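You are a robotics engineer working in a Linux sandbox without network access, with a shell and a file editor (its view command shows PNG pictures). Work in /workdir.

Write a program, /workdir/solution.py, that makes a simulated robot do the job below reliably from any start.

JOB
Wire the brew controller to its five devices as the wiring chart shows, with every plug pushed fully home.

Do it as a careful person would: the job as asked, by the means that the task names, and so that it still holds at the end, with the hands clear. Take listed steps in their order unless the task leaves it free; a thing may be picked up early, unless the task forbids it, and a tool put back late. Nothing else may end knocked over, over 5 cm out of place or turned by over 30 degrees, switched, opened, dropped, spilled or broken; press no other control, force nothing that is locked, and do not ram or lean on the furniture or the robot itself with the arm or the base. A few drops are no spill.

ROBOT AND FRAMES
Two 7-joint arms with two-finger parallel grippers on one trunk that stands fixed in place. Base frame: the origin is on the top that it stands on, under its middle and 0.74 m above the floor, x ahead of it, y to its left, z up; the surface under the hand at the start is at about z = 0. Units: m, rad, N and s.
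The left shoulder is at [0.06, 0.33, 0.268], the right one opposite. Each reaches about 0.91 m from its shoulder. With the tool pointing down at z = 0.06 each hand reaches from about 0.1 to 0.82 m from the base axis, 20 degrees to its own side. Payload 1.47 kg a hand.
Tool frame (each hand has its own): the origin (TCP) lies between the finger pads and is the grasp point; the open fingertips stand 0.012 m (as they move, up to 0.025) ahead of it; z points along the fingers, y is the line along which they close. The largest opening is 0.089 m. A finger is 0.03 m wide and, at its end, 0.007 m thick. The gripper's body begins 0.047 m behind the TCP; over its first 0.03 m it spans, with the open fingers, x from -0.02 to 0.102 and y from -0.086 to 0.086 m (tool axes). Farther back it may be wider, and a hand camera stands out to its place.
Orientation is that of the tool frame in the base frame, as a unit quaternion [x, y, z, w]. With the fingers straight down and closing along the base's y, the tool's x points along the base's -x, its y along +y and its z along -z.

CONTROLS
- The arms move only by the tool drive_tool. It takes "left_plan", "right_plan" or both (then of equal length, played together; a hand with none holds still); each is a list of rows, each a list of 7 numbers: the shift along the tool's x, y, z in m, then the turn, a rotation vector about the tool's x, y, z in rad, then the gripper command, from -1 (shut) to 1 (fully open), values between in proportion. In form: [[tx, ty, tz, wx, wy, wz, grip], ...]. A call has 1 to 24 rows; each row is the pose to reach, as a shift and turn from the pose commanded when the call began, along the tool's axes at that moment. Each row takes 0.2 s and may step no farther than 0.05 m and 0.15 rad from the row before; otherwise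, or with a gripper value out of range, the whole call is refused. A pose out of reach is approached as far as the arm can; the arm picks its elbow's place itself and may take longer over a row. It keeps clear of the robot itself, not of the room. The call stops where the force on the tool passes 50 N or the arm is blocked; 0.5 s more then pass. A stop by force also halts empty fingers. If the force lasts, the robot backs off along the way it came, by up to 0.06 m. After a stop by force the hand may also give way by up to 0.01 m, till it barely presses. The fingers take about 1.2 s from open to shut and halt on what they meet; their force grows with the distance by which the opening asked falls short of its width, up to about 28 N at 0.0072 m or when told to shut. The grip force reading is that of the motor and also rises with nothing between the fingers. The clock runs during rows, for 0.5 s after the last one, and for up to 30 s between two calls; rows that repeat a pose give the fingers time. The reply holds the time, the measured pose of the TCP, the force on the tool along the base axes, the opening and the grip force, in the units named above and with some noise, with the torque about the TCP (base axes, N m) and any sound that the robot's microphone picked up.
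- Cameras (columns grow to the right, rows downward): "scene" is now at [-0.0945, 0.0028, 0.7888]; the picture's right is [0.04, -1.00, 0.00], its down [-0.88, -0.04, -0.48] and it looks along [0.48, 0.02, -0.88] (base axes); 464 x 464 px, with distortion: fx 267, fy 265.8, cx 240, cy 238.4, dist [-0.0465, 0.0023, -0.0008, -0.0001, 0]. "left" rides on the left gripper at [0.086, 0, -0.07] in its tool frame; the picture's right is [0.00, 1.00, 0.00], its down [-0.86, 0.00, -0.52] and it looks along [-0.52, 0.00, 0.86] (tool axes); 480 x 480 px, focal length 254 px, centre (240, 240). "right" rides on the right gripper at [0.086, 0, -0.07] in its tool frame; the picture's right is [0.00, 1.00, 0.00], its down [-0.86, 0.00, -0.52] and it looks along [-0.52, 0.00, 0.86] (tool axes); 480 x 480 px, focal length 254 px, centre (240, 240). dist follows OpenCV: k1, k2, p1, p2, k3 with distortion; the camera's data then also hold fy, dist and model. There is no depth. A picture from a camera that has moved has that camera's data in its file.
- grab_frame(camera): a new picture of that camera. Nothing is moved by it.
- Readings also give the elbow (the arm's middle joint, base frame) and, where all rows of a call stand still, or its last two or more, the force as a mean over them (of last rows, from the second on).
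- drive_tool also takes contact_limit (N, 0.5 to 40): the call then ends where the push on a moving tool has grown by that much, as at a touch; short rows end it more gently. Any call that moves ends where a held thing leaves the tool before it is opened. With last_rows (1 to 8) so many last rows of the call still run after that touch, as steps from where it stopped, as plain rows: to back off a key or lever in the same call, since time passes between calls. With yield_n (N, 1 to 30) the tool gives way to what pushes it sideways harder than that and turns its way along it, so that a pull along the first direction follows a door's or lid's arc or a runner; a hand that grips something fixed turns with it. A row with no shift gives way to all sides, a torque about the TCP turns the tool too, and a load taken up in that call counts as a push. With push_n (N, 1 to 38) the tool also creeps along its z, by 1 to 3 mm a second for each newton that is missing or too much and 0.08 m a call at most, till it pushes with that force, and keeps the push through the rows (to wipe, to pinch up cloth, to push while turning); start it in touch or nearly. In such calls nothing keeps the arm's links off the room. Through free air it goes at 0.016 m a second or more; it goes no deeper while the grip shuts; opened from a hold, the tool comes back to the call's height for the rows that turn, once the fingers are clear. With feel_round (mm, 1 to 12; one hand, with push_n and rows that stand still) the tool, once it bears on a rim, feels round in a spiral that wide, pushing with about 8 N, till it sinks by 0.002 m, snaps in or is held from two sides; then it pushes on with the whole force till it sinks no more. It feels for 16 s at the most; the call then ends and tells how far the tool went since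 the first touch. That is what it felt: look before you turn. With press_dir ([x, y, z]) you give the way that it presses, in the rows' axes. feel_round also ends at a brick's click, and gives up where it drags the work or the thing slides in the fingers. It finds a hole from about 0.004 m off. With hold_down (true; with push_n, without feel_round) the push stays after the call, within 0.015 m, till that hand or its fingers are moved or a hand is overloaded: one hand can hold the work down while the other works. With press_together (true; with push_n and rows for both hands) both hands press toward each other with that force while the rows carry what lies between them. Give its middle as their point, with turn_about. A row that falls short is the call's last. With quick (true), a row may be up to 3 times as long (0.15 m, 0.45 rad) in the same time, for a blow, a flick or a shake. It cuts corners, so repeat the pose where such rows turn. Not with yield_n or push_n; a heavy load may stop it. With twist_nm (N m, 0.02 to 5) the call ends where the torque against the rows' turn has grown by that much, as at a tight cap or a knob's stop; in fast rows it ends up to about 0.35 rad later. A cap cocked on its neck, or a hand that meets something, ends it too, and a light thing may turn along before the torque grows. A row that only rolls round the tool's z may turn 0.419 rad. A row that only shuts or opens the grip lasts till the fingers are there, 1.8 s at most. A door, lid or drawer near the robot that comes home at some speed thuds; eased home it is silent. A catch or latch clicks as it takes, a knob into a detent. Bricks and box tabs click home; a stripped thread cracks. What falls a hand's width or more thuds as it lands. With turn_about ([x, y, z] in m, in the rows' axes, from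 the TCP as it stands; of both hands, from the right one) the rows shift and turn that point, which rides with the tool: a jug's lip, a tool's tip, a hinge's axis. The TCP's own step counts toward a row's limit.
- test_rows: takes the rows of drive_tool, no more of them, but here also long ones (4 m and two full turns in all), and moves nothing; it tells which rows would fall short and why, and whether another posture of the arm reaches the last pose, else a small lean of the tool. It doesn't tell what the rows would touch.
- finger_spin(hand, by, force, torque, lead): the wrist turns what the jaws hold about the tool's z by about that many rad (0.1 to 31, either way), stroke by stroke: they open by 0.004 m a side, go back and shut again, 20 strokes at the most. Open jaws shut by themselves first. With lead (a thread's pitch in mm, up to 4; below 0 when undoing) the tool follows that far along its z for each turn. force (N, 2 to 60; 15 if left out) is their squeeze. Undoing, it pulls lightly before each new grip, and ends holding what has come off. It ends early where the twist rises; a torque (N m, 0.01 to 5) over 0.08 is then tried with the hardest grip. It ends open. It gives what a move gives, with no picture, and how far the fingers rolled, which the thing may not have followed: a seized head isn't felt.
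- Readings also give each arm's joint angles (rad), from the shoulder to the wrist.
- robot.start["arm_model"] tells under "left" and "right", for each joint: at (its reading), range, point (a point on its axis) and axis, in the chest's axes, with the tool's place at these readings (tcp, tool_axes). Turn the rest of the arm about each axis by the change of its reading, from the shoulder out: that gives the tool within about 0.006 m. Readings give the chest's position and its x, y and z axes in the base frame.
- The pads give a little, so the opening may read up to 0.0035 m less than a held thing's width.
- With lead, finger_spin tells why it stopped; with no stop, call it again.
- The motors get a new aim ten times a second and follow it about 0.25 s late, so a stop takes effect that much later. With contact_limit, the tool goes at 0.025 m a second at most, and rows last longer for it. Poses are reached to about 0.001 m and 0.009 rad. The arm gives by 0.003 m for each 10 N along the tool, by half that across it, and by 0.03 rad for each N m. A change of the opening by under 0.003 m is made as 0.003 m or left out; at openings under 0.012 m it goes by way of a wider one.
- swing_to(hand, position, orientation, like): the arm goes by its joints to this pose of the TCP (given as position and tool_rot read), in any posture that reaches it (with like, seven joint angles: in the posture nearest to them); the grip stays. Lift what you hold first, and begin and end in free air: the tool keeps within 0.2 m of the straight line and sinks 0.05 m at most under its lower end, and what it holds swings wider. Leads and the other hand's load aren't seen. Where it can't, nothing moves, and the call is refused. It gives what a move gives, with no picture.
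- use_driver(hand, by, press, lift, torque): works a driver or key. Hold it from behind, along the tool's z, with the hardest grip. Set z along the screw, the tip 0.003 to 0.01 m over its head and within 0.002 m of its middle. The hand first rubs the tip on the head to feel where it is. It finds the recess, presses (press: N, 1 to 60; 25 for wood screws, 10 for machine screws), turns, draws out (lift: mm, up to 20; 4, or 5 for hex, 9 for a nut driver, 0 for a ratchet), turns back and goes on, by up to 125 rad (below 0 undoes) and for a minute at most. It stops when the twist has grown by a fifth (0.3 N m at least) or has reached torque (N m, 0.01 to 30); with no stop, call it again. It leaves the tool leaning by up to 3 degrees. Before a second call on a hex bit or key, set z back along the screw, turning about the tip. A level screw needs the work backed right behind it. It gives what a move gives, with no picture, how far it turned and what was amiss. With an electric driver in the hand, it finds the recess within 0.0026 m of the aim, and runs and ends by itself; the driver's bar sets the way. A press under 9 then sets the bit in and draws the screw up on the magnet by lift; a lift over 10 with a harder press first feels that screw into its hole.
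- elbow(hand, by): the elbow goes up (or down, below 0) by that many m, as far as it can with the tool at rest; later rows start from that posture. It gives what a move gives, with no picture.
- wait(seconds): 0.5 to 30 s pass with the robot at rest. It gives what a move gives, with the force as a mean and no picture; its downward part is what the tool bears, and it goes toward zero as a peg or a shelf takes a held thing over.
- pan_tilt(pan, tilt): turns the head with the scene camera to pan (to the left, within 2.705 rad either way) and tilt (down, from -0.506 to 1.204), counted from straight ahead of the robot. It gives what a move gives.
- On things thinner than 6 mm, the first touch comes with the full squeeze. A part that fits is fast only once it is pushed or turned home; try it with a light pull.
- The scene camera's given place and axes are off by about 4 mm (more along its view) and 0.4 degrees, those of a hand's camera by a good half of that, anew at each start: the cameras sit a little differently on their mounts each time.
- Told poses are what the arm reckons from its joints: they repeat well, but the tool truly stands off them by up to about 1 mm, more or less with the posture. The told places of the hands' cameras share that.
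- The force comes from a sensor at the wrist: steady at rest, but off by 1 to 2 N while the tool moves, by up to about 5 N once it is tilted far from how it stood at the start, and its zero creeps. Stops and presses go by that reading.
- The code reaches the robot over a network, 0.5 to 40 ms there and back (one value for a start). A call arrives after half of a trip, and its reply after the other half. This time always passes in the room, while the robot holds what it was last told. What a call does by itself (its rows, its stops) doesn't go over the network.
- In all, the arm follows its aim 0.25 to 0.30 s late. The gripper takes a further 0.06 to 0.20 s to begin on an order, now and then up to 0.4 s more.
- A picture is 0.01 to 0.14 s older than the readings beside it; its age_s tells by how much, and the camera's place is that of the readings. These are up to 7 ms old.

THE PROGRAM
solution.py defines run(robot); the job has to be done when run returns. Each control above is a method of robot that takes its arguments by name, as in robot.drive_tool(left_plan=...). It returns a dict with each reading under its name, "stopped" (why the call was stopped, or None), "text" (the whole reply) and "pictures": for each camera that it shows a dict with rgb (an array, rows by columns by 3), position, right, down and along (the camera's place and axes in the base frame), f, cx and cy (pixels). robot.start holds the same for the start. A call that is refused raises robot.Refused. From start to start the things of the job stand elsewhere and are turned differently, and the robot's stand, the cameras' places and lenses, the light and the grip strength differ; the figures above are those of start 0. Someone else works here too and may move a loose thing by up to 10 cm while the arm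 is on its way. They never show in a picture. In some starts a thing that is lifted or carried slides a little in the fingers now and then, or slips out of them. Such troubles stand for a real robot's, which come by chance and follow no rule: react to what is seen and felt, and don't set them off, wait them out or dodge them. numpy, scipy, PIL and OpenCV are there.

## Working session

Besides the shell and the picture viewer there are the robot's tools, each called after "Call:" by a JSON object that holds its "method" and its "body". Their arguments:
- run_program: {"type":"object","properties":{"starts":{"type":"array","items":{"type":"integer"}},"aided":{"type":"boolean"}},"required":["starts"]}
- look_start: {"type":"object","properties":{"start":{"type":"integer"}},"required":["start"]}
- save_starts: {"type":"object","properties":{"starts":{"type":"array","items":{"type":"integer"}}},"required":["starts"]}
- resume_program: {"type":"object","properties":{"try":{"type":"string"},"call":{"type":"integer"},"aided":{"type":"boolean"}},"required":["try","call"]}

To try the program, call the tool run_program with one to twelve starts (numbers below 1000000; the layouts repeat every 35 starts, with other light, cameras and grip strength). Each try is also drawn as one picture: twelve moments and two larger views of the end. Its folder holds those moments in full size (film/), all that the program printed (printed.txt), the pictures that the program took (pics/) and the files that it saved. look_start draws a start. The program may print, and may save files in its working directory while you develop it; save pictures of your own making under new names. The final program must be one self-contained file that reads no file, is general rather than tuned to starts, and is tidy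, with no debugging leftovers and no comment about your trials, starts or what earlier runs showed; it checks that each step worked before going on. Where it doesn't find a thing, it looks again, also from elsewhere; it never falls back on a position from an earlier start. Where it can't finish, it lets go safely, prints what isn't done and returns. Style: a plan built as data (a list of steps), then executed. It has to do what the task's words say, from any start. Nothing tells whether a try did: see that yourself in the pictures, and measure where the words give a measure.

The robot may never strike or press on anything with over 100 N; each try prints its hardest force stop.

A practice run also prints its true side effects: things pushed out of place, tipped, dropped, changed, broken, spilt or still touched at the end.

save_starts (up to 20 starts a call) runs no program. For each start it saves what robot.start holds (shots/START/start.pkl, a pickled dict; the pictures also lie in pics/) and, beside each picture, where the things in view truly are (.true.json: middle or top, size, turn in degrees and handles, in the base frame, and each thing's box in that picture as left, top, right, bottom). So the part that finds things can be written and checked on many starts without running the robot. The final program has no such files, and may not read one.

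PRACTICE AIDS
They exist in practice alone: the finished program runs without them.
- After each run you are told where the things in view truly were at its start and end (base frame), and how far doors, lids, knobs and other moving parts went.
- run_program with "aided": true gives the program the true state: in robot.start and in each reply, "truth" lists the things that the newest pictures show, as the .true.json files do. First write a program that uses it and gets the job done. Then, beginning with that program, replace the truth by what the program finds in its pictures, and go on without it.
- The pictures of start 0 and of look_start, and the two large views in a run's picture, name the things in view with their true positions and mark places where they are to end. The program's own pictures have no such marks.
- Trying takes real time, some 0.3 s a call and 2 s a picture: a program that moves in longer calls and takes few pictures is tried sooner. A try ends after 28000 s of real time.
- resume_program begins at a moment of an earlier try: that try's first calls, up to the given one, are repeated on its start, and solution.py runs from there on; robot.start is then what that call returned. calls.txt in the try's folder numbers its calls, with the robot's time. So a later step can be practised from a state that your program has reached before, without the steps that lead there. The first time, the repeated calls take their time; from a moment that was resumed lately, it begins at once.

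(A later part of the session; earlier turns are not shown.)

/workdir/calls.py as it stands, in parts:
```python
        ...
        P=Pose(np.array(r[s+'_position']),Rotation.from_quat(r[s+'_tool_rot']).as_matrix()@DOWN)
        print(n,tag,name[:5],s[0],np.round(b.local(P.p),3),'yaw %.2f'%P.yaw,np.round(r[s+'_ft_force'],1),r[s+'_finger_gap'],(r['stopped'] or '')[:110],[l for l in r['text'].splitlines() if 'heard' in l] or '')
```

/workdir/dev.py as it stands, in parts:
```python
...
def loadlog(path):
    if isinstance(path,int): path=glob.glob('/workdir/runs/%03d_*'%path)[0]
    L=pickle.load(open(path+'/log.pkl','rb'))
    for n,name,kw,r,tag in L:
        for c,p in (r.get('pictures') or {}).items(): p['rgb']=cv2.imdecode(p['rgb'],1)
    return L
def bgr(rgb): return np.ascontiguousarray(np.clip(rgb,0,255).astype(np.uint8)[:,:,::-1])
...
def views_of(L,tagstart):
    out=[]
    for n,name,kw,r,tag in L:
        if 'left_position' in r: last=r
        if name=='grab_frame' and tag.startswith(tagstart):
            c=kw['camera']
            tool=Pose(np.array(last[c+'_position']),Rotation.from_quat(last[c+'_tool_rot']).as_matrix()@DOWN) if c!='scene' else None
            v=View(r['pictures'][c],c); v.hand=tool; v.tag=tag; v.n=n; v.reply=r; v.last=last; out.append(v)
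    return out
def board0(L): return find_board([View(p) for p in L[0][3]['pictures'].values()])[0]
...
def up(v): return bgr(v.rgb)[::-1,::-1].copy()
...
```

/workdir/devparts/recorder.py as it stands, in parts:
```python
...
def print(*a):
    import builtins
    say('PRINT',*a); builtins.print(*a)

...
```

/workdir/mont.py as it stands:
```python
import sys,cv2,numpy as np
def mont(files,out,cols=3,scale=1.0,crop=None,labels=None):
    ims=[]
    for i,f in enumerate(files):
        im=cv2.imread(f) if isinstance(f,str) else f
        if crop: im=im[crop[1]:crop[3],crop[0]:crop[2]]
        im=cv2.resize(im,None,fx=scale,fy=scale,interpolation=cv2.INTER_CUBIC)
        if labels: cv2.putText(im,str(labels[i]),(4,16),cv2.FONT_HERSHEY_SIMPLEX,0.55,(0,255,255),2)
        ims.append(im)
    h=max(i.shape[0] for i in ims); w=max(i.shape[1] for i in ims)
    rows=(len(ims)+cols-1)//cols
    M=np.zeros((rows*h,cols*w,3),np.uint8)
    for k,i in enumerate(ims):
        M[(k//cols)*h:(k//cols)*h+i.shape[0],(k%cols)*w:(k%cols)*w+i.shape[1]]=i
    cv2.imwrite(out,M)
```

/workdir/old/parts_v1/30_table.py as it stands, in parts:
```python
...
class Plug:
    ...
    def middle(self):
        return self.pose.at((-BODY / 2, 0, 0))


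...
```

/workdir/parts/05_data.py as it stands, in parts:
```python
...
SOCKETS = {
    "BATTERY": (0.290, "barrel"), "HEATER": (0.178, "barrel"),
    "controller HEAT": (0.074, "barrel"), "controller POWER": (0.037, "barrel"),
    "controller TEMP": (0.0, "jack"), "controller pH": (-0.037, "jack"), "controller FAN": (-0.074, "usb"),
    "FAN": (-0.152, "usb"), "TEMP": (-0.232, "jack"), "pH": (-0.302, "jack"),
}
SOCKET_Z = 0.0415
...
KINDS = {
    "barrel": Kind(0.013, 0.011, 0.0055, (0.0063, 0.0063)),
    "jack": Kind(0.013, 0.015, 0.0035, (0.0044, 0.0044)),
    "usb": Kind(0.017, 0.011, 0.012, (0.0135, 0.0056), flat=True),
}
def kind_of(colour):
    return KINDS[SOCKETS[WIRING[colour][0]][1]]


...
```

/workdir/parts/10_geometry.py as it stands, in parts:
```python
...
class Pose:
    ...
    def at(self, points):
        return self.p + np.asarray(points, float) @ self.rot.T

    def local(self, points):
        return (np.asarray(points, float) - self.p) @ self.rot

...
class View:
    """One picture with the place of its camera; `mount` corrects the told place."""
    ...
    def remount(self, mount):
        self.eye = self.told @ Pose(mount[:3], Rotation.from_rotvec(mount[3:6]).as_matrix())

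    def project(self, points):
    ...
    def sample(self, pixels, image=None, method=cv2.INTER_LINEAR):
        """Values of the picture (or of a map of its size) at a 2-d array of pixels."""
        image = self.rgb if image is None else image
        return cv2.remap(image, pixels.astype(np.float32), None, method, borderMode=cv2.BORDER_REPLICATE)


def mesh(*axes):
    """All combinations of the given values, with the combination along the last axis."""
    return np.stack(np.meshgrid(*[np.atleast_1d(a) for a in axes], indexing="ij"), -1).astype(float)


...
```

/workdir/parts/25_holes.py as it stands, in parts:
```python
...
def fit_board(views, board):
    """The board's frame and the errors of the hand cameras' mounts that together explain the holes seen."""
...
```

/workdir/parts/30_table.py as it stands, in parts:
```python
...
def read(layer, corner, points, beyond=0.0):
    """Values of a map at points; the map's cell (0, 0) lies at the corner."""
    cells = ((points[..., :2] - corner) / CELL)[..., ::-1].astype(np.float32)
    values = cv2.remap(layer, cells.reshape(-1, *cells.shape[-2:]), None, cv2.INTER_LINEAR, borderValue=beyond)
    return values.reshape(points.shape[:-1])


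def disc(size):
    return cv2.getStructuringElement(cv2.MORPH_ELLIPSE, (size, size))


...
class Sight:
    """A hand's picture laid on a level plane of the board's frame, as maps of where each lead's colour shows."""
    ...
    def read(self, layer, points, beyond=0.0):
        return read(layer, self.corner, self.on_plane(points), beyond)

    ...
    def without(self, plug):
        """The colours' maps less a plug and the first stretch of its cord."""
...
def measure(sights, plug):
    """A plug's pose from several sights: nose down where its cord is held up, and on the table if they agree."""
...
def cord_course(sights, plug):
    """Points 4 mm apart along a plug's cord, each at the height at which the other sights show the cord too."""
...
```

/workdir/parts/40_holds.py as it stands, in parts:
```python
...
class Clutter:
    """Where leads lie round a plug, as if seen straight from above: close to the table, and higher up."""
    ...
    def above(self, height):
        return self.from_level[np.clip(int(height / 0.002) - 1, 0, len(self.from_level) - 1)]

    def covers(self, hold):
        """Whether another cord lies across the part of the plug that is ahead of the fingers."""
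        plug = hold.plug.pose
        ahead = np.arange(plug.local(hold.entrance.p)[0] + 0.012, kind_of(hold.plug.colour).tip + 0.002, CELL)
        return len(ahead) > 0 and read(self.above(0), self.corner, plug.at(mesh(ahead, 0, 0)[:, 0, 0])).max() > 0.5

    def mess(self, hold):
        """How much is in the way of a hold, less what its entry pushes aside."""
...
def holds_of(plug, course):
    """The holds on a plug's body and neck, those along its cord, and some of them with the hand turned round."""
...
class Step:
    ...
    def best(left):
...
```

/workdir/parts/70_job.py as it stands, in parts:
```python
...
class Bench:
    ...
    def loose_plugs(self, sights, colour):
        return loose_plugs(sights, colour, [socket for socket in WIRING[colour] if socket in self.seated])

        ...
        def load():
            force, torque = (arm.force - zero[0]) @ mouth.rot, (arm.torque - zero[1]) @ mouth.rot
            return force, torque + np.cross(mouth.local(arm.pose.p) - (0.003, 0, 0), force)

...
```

View /workdir/tmp/a.png

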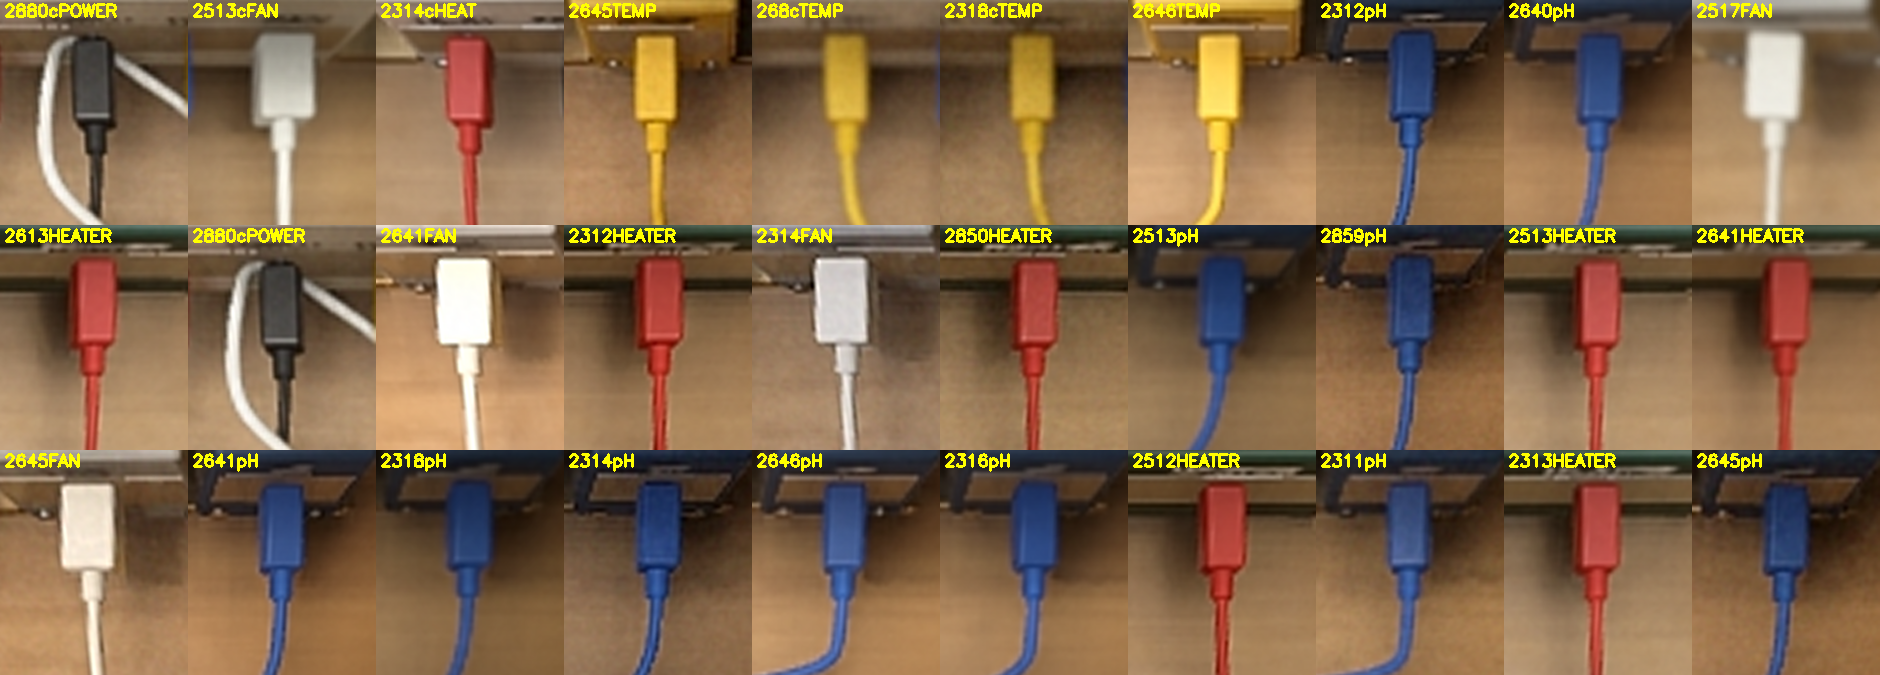

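```bash
cd /workdir && python brief.py 025 4 | cut -c1-330; python - <<'E'
from dev import *
L=loadlog('runs/025_start4')
H=views_of(L,'holes'); b,mounts,_=fit_board(H,board0(L))
V=[v for t in ('survey','seat','ready yellow') for v in views_of(L,t) if abs(b.local(v.hand.p)[1])<0.1]; V.sort(key=lambda v:v.n)
V=V[:10]+V[-2:]
mont([up(v) for v in V],'tmp/a.png',6,1,(80,100,400,420),[f'{v.n} {v.tag}' for v in V])
E
```

```text
##### 025_start4
board 0.6439 [0.4137, -0.0504, -0.0] 0.0003 15 |   .
103 yellow cTEMP [-0.0995, -0.1482] -0.43  | right cost 0.94 mess 0.03 grip -0.032 tight    to None  snag 120 [-0.1295, -0.1344, 0.0287] [-0.2999, 0.2001, 0.8] touch [1.0, 0.9, 0.0] felt [9.3, 0.9, 1.6] pushed [19.4, 0.6, 1.2] [0.2, -2.5, -0.1] [-38.9, 0.4, 2.3] ['heard: snap'] doubt 161 controller TEMP home in -> not fully home
167 white cFAN [0.0015, -0.076] -0.0 HALF |  | n0 gap 0 the fingers don't hold the lead as they should. doubt 187 controller TEMP home in -> not fully home in ((-0.0034999999999999892), (0.7423905467301181)) again home in ((1.3877787807814457e-17), (0.7893980656814932))
190 white cFAN [0.0015, -0.076] -0.0 HALF |  | n0 gap 0 the fingers don't hold the lead as they should. doubt 208 controller TEMP home in -> not fully home in ((-0.0034999999999999892), (0.7324450376133513)) again home in ((-0.0024999999999999883), (0.7846332849415044))
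211 white cFAN [0.0015, -0.076] -0.0 HALF |  | n0 gap 0 the fingers don't hold the lead as they should. doubt 229 controller TEMP home in -> not fully home in ((-0.0034999999999999892), (0.7758473913592705)) again home in ((1.3877787807814457e-17), (0.7653849096546923))
232 white cFAN [0.0015, -0.076] -0.0 HALF |  | n0 gap 0 the fingers don't hold the lead as they should. doubt 250 controller TEMP home in -> not fully home in ((-0.0034999999999999892), (0.7689920225502459)) again home in ((-0.0024999999999999883), (0.7874658028608891))
253 white cFAN [0.0015, -0.076] -0.0 HALF |  | n0 gap 0 the fingers don't hold the lead as they should. doubt 272 controller TEMP home in -> not fully home in ((-0.0034999999999999892), (0.7569275735579266)) again home in ((1.3877787807814457e-17), (0.7673573464254787))
275 white cFAN [0.0015, -0.076] -0.0 HALF |  | n0 gap 0 the fingers don't hold the lead as they should.
293 white cFAN [0.0025, -0.076] -0.0 HALF |  | n0 gap 0 the fingers don't hold the lead as they should. doubt 311 controller TEMP home in -> not fully home in ((-0.0034999999999999892), (0.7497317777019898)) again home in ((-0.0004999999999999866), (0.7786962748565596))
314 white cFAN [0.0015, -0.076] -0.0 HALF |  | n0 gap 0 the fingers don't hold the lead as they should. doubt 332 controller TEMP home in -> not fully home in ((-0.00449999999999999), (0.7653805369109571)) again home in ((-0.0024999999999999883), (0.7721320569442226))
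335 white cFAN [0.0015, -0.076] -0.0 HALF |  | n0 gap 0 the fingers don't hold the lead as they should. doubt 353 controller TEMP home in -> not fully home in ((-0.0034999999999999892), (0.7402966878473844)) again home in ((-0.0004999999999999866), (0.770735132932227))
356 white cFAN [0.0015, -0.076] -0.0 HALF |  | n0 gap 0 the fingers don't hold the lead as they should. doubt 374 controller TEMP home in -> not fully home in ((-0.0034999999999999892), (0.7611001225605388)) again home in ((-0.0024999999999999883), (0.7775249530287184))
377 white cFAN [0.0015, -0.076] -0.0 HALF |  | n0 gap 0 the fingers don't hold the lead as they should. doubt 396 controller TEMP home in -> not fully home in ((-0.0034999999999999892), (0.7585526981632696)) again home in ((-0.001999999999999988), (0.7903187122412831))
399 white cFAN [0.0015, -0.076] -0.0 HALF |  | n0 gap 0 the fingers don't hold the lead as they should. doubt 417 controller TEMP home in -> not fully home in ((-0.0034999999999999892), (0.7521215292893024)) again home in ((-0.0004999999999999866), (0.7736521127745493))
420 white FAN [-0.0094, -0.0496] -0.74  | right cost 3.49 mess 0.00 cord 0.126 z 0.028    pitch -0.00 to [-0.183, -0.069]  doubt 451 controller TEMP home in -> not fully home in ((-0.00449999999999999), (0.762466846319125)) again not fully home in ((-0.0034999999999999892), (0.7857695359802566))
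454 yellow cTEMP [-0.0035, -0.001] -0.0 HALF |  | n0 gap 0.014   pushed [16.5, 0.4, -1.7] [0.1, 2.8, 0.1] [-39.2, 1.2, 2.2] snag 482 [-0.018, 0.0007, 0.0638] [-1.2001, -0.1996, 0.2]
554 blue cpH [-0.029, 0.0718] -0.19  | left cost 0.15 mess 0.00 grip -0.020     to None  snag 593 [-0.0181, -0.034, 0.0778] [-2.6996, 1.2008, 0.5]
605 blue pH [-0.0431, 0.0102] 0.24  | right cost 1.32 mess 0.00 grip -0.026  (0.0, 0.022, 0.013)   to None  doubt 664 controller TEMP home in -> not fully home in ((-0.00449999999999999), (0.7698865795876308)) again home in ((1.3877787807814457e-17), (0.7489073199085657))
717 black cPOWER [-0.1176, 0.091] -0.51  | left cost 0.15 mess 0.00 grip -0.020     to None  doubt 766 controller TEMP home in -> not fully home in ((-0.00449999999999999), (0.7288148349539472)) again home in ((-0.002999999999999989), (0.771352284445245))
819 black BATTERY [-0.0539, 0.1508] 0.25  | left cost 0.75 mess 0.01 grip -0.020  (0.0, -0.022, 0.013)   to None  Not done: the white lead is not fully home in controller FAN.
plain 4
```

View /workdir/tmp/a.png

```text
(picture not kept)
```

```bash
cd /workdir && cat > t66.py <<'E'
# every insertion of the logged runs: its push, and the survey that follows it
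from dev import *
out=[]
for d in sorted(glob.glob('runs/02[0-8]_*')):
    try: L=loadlog(d)
    except Exception as e: continue
    H=views_of(L,'holes')
    if len(H)<6: continue
    b,mounts,_=fit_board(H,board0(L)); S=views_of(L,'survey')
    for R in views_of(L,'ready'):
        s=R.side; y=b.local(R.hand.p)[1]; socket=min(SOCKETS,key=lambda k:abs(SOCKETS[k][0]-y))
        P=[]
        for n,name,kw,r,tag in L:
            if n>R.n:
                if tag!='push': break
                if 'left_position' in r: P.append((-r[s+'_ft_force'][0]+R.last[s+'_ft_force'][0],'snap' in r['text'],b.local(r[s+'_position'])[0]))
        if not any(p[1] for p in P): continue
        k=[p[1] for p in P].index(True)
        V=[v for v in S if v.n>R.n][:3]
        if len(V)<3: continue
        v=min(V,key=lambda v:abs(b.local(v.hand.p)[1]-y)); v.remount(mounts[v.side])
        keep=dict(rgb=v.rgb.astype(np.uint8),eye=v.eye,focal=v.focal,centre=v.centre,dist=v.dist)
        out.append(dict(run=d[5:],n=R.n,socket=socket,colour=R.tag.split()[1],before=max(p[0] for p in P[:k+1]),peak=max(p[0] for p in P),board=b,view=keep,ready=up(R)[80:260,160:320]))
    del L,S,H
pickle.dump(out,open('tmp/ins.pkl','wb'))
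print(len(out))
for kind in KINDS:
    x=[o['before'] for o in out if SOCKETS[o['socket']][1]==kind]; print(kind,len(x),np.percentile(x,[0,25,50,75,90,97,100]).round(1))
for o in sorted(out,key=lambda o:-o['before'])[:16]: print(o['run'],o['n'],o['socket'],round(o['before'],1),round(o['peak'],1))
E
python t66.py
```

```text
375
barrel 155 [-0.8  0.7 15.3 19.  21.4 24.9 36.3]
jack 147 [-0.8 11.  15.  19.6 22.7 26.2 30.9]
usb 73 [ 0.2 15.2 17.4 20.8 24.8 26.  30.8]
028_start80 555 controller POWER 36.3 36.3
020_start9 579 BATTERY 32.3 33.9
025_start1 220 controller pH 30.9 30.9
020_start0 862 BATTERY 30.9 33.0
026_start46 124 controller FAN 30.8 30.8
026_start46 192 TEMP 28.0 28.0
025_start8 163 controller pH 27.6 34.6
028_start50 253 controller pH 27.2 29.0
023_start19 724 HEATER 26.8 28.4
026_start17 64 controller FAN 26.5 26.5
025_start4 129 controller TEMP 26.4 38.9
026_start40 240 FAN 26.1 28.3
020_start9 361 controller TEMP 26.0 26.0
020_start7 365 controller pH 25.7 25.7
025_start12 400 controller FAN 25.6 28.8
028_start59 117 FAN 25.5 25.5
```

```bash
cd /workdir && cat > t67.py <<'E'
from dev import *
I=pickle.load(open('tmp/ins.pkl','rb'))
def view(k):
    v=View.__new__(View); v.__dict__.update(k); v.rgb=v.rgb.astype(np.float32); return v
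def caught(sight,colour,socket):
    front=np.array([-0.002,SOCKETS[socket][0],SOCKET_Z]); best=(0,None,0)
    for c,layer in sight.shares.items():
        if c==colour: continue
        wide=cv2.dilate(layer,disc(3))
        for sg in (1,-1):
            for off in (0,0.003,0.006,0.009):
                for a in np.arange(0,1.21,0.1):
                    pts=front+(0,sg*(kind_of(colour).width/2+off),0)+np.outer(np.arange(0.002,0.026,0.001),(-np.cos(a),sg*np.sin(a),0))
                    v=np.percentile(sight.read(wide,pts),20)
                    if v>best[0]: best=(round(float(v),2),c,round(sg*a,1))
    return best
rows=[]
for o in I:
    s=Sight(view(o['view']),o['board'],SOCKET_Z); b=o['board']; y=SOCKETS[o['socket']][0]
    px=s.view.project(b.at(mesh(np.arange(0.012,-0.06,-0.0004),y+np.arange(0.03,-0.03,-0.0004),SOCKET_Z)[:,:,0]))
    rows.append((caught(s,o['colour'],o['socket']),o,bgr(s.view.sample(px,method=cv2.INTER_CUBIC))))
rows.sort(key=lambda r:-r[0][0])
for c,o,_ in rows[:30]: print(c,o['run'],o['n'],o['socket'],o['colour'],round(o['peak'],1))
mont([r[2] for r in rows[:30]],'tmp/a.png',10,1.25,None,['%d %.2f %s'%(i,r[0][0],r[0][1]) for i,r in enumerate(rows[:30])])
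E
python t67.py
```

```text
(1.0, 'white', np.float64(-0.6)) 025_start4 129 controller TEMP yellow 38.9
(1.0, 'white', np.float64(0.1)) 028_start80 555 controller POWER black 36.3
(0.72, 'black', np.float64(-0.4)) 025_start0 384 HEATER red 19.8
(0.68, 'black', np.float64(-0.9)) 020_start0 756 HEATER red 22.3
(0.61, 'black', np.float64(0.0)) 025_start13 318 HEATER red 20.2
(0.57, 'white', np.float64(-1.0)) 023_start16 233 controller pH blue 22.6
(0.56, 'black', np.float64(-0.7)) 023_start0 379 HEATER red 21.7
(0.54, 'white', np.float64(-1.1)) 026_start13 225 controller pH blue 19.4
(0.53, 'white', np.float64(-1.0)) 025_start3 285 controller pH blue 20.6
(0.52, 'white', np.float64(-1.0)) 028_start38 294 controller pH blue 20.9
(0.51, 'black', np.float64(1.2)) 020_start0 925 controller TEMP yellow 21.6
(0.48, 'black', np.float64(0.0)) 023_start13 321 HEATER red 18.8
(0.47, 'black', np.float64(0.0)) 026_start13 376 HEATER red 19.2
(0.44, 'black', np.float64(0.0)) 025_start2 670 HEATER red 21.0
(0.43, 'white', np.float64(-1.0)) 026_start42 394 controller pH blue 19.7
(0.41, 'black', np.float64(0.0)) 026_start45 309 HEATER red 20.2
(0.37, 'white', np.float64(-1.1)) 026_start44 384 controller pH blue 18.2
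(0.35, 'black', np.float64(1.0)) 025_start4 577 controller pH blue 20.6
(0.34, 'white', np.float64(-1.1)) 023_start11 307 controller pH blue 18.4
(0.29, 'black', np.float64(-1.2)) 025_start4 520 FAN white 20.2
(0.28, 'white', np.float64(-1.1)) 026_start17 116 controller pH blue 21.8
(0.28, 'white', np.float64(-1.1)) 026_start41 380 controller pH blue 18.9
(0.27, 'white', np.float64(-1.2)) 020_start9 417 controller pH blue 22.0
(0.27, 'white', np.float64(-1.1)) 023_start0 233 controller pH blue 18.3
(0.26, 'white', np.float64(-1.1)) 020_start6 336 controller pH blue 23.6
(0.26, 'white', np.float64(-1.1)) 023_start19 383 controller pH blue 25.7
(0.24, 'black', np.float64(-1.2)) 023_start12 331 HEATER red 20.2
(0.24, 'black', np.float64(-1.2)) 025_start12 352 HEATER red 20.0
(0.23, 'black', np.float64(0.1)) 020_start7 552 HEATER red 20.0
(0.2, 'white', np.float64(-1.1)) 023_start14 341 controller pH blue 21.6
```

View /workdir/tmp/a.png

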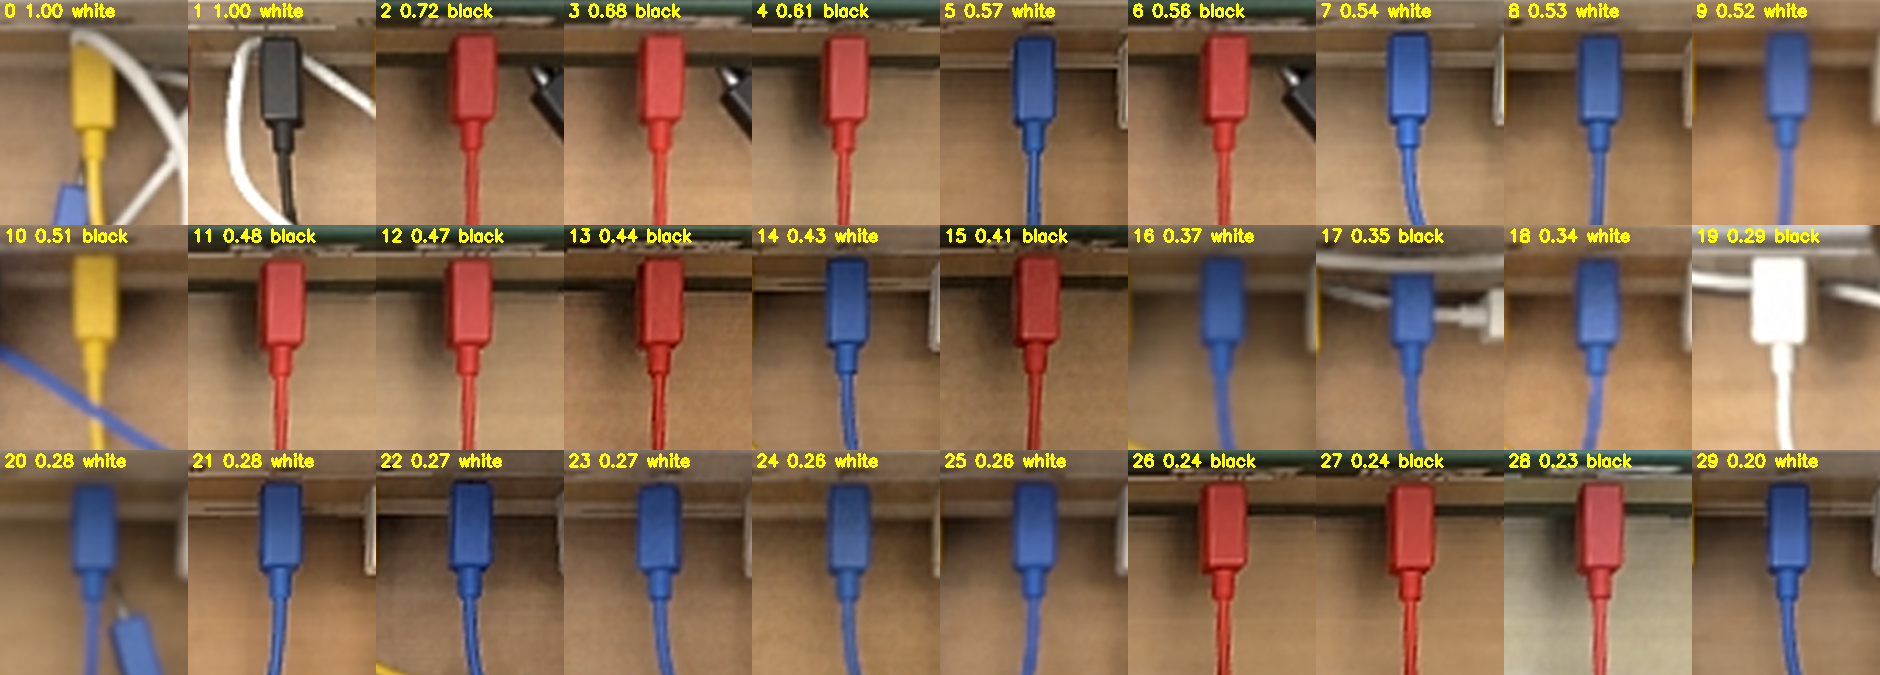

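```bash
cd /workdir && cat > t68.py <<'E'
from dev import *
L=loadlog('runs/028_start80'); b,mounts,_=fit_board(views_of(L,'holes'),board0(L))
V=[v for t in('side','close') for v in views_of(L,t) if 530<v.n<=541]
for v in V: v.remount(mounts[v.side])
S=[Sight(v,b) for v in V]
P=min(loose_plugs(S[:2],'black',[]),key=lambda p:abs(p.middle[1]+0.06)); P=measure(S,P); print(P.fit,P.score)
cells=P.middle+mesh(np.arange(0.04,-0.06,-0.0003),np.arange(0.04,-0.04,-0.0003),0)[:,:,0]
def g(x): return cv2.cvtColor((np.clip(x,0,1)*255).astype(np.uint8),cv2.COLOR_GRAY2BGR)
ims=[]
for s in S:
    ims+=[bgr(s.view.sample(s.view.project(b.at(cells)),method=cv2.INTER_CUBIC)),g(s.read(s.shares['white'],cells)),g(s.read(np.max(list(s.without(P).values()),0),cells))]
C=Clutter(S,P); ims+=[g(read(C.above(0),C.corner,cells)),g(read(C.low,C.corner,cells)),g(read(C.above(0.017),C.corner,cells))]
mont(ims,'tmp/a.png',6,1)
for h in holds_of(P,cord_course(S,P)):
    if not any(h.entry) and not h.back and not h.backwards: print(round(P.pose.local(h.hand.p)[0],3),h.play,round(C.mess(h),2))
E
python t68.py
```

```text
[-0.1526 -0.0608  0.0065  6.1714  0.    ] 0.5626446298276759
-0.02 0.011 0.54
-0.02 0.006 0.38
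-0.026 0.011 0.18
-0.026 0.006 0.11
-0.032 0.011 0.05
-0.032 0.006 0.04
-0.043 0.011 0.28
-0.043 0.006 0.27
```

View /workdir/tmp/a.png

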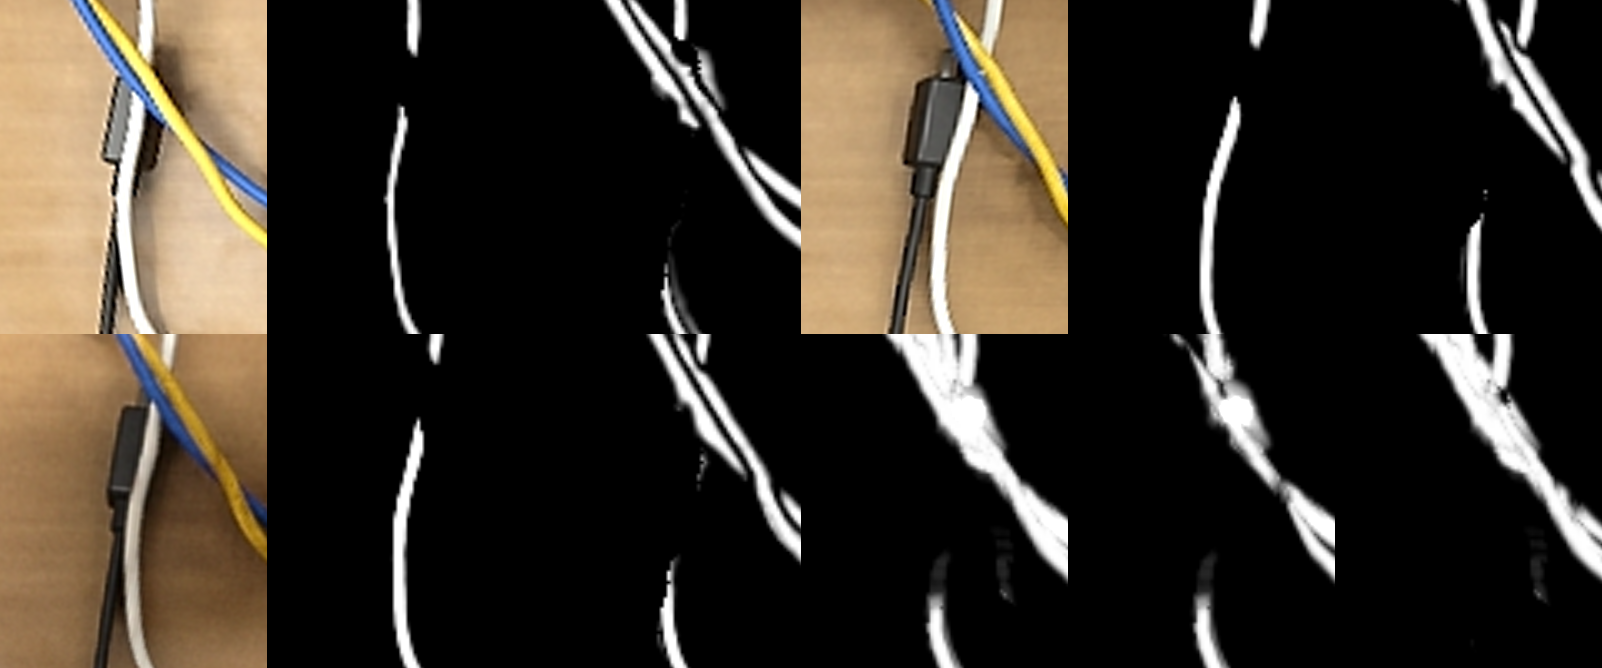

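```bash
cd /workdir && cat > t69.py <<'E'
from dev import *
old=Sight.without
def new(self,plug):
    out=old(self,plug); alike={"white":"black","black":"white"}[plug.colour]
    strong=self.shares[alike]>0.7
    outside=cv2.erode((out[alike]==self.shares[alike]).astype(np.uint8),disc(9))>0
    parts,n=ndimage.label(strong)
    size=ndimage.sum_labels(out[alike]>0.7,parts,np.arange(n+1))
    keep=(size>40)[parts]&strong
    out[alike]=np.maximum(out[alike],self.shares[alike]*cv2.dilate(keep.astype(np.float32),disc(3)))
    return out
rows=[]
for d in sorted(glob.glob('runs/02[3-8]_*')):
    try: L=loadlog(d)
    except Exception: continue
    H=views_of(L,'holes')
    if len(H)<6: continue
    b,mounts,_=fit_board(H,board0(L))
    for colour in('black','white'):
        sides=views_of(L,'side '+colour)
        for c in views_of(L,'close '+colour):
            V=[v for v in sides if v.n<c.n][-2:]
            if c.n-V[-1].n>14: continue
            V=V+[c]
            for v in V: v.remount(mounts[v.side])
            S=[Sight(v,b) for v in V]; P=loose_plugs(S[:2],colour,[])
            if not P: continue
            P=measure(S,min(P,key=lambda p:np.linalg.norm((p.middle-b.local(c.hand.p))[:2])))
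            Hs=[h for h in holds_of(P,np.zeros((0,3))) if not any(h.entry) and not h.backwards and h.play>0.01]
            m=[]
            for f in(old,new):
                Sight.without=f; C=Clutter(S,P); m.append(np.array([C.mess(h) for h in Hs]+[C.covers(Hs[0])]))
            cells=P.middle+mesh(np.arange(0.035,-0.055,-0.0005),np.arange(0.04,-0.04,-0.0005),0)[:,:,0]
            rows.append(((m[1]-m[0])[:4].max(),d[5:],c.n,colour,m,bgr(c.sample(c.project(b.at(cells)),method=cv2.INTER_CUBIC))))
rows.sort(key=lambda r:-r[0]); print(len(rows),sum(r[4][1][4]!=r[4][0][4] for r in rows))
for r in rows[:24]: print(round(r[0],2),*r[1:4],r[4][0].round(2),r[4][1].round(2))
mont([r[5] for r in rows[:24]],'tmp/a.png',8,1.4,None,['%d %.2f %s'%(i,r[0],r[3]) for i,r in enumerate(rows[:24])])
E
python t69.py
```

```text
156 0
1.64 028_start80 541 black [0.54 0.18 0.05 0.28 1.  ] [2.16 1.82 1.49 1.17 1.  ]
0.0 023_start0 267 black [0. 0. 0. 0. 0.] [0. 0. 0. 0. 0.]
0.0 023_start0 415 black [1.12 0.67 0.29 0.   1.  ] [1.12 0.67 0.29 0.   1.  ]
0.0 023_start0 448 black [0. 0. 0. 0. 0.] [0. 0. 0. 0. 0.]
0.0 023_start0 50 white [0. 0. 0. 0. 0.] [0. 0. 0. 0. 0.]
0.0 023_start0 172 white [0. 0. 0. 0. 0.] [0. 0. 0. 0. 0.]
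0.0 023_start11 502 black [0.5  0.48 0.45 0.2  0.  ] [0.5  0.48 0.45 0.2  0.  ]
0.0 023_start11 532 black [0.25 0.26 0.26 0.09 0.  ] [0.25 0.26 0.26 0.09 0.  ]
0.0 023_start11 566 black [0.02 0.03 0.04 0.   0.  ] [0.02 0.03 0.04 0.   0.  ]
0.0 023_start11 600 black [0.01 0.02 0.04 0.01 0.  ] [0.01 0.02 0.04 0.01 0.  ]
0.0 023_start11 654 black [0. 0. 0. 0. 0.] [0. 0. 0. 0. 0.]
0.0 023_start11 57 white [0. 0. 0. 0. 0.] [0. 0. 0. 0. 0.]
0.0 023_start11 114 white [0. 0. 0. 0. 0.] [0. 0. 0. 0. 0.]
0.0 023_start12 162 black [0. 0. 0. 0. 0.] [0. 0. 0. 0. 0.]
0.0 023_start12 216 black [0. 0. 0. 0. 1.] [0. 0. 0. 0. 1.]
0.0 023_start12 368 white [0.67 1.18 1.19 0.81 0.  ] [0.67 1.18 1.19 0.81 0.  ]
0.0 023_start13 158 black [0. 0. 0. 0. 0.] [0. 0. 0. 0. 0.]
0.0 023_start13 260 black [0. 0. 0. 0. 0.] [0. 0. 0. 0. 0.]
0.0 023_start13 387 white [0. 0. 0. 0. 1.] [0. 0. 0. 0. 1.]
0.0 023_start13 441 white [0. 0. 0. 0. 1.] [0. 0. 0. 0. 1.]
0.0 023_start14 381 black [0. 0. 0. 0. 0.] [0. 0. 0. 0. 0.]
0.0 023_start14 482 black [0. 0. 0. 0. 0.] [0. 0. 0. 0. 0.]
0.0 023_start14 220 white [0. 0. 0. 0. 0.] [0. 0. 0. 0. 0.]
0.0 023_start14 281 white [0. 0. 0. 0. 0.] [0. 0. 0. 0. 0.]
```

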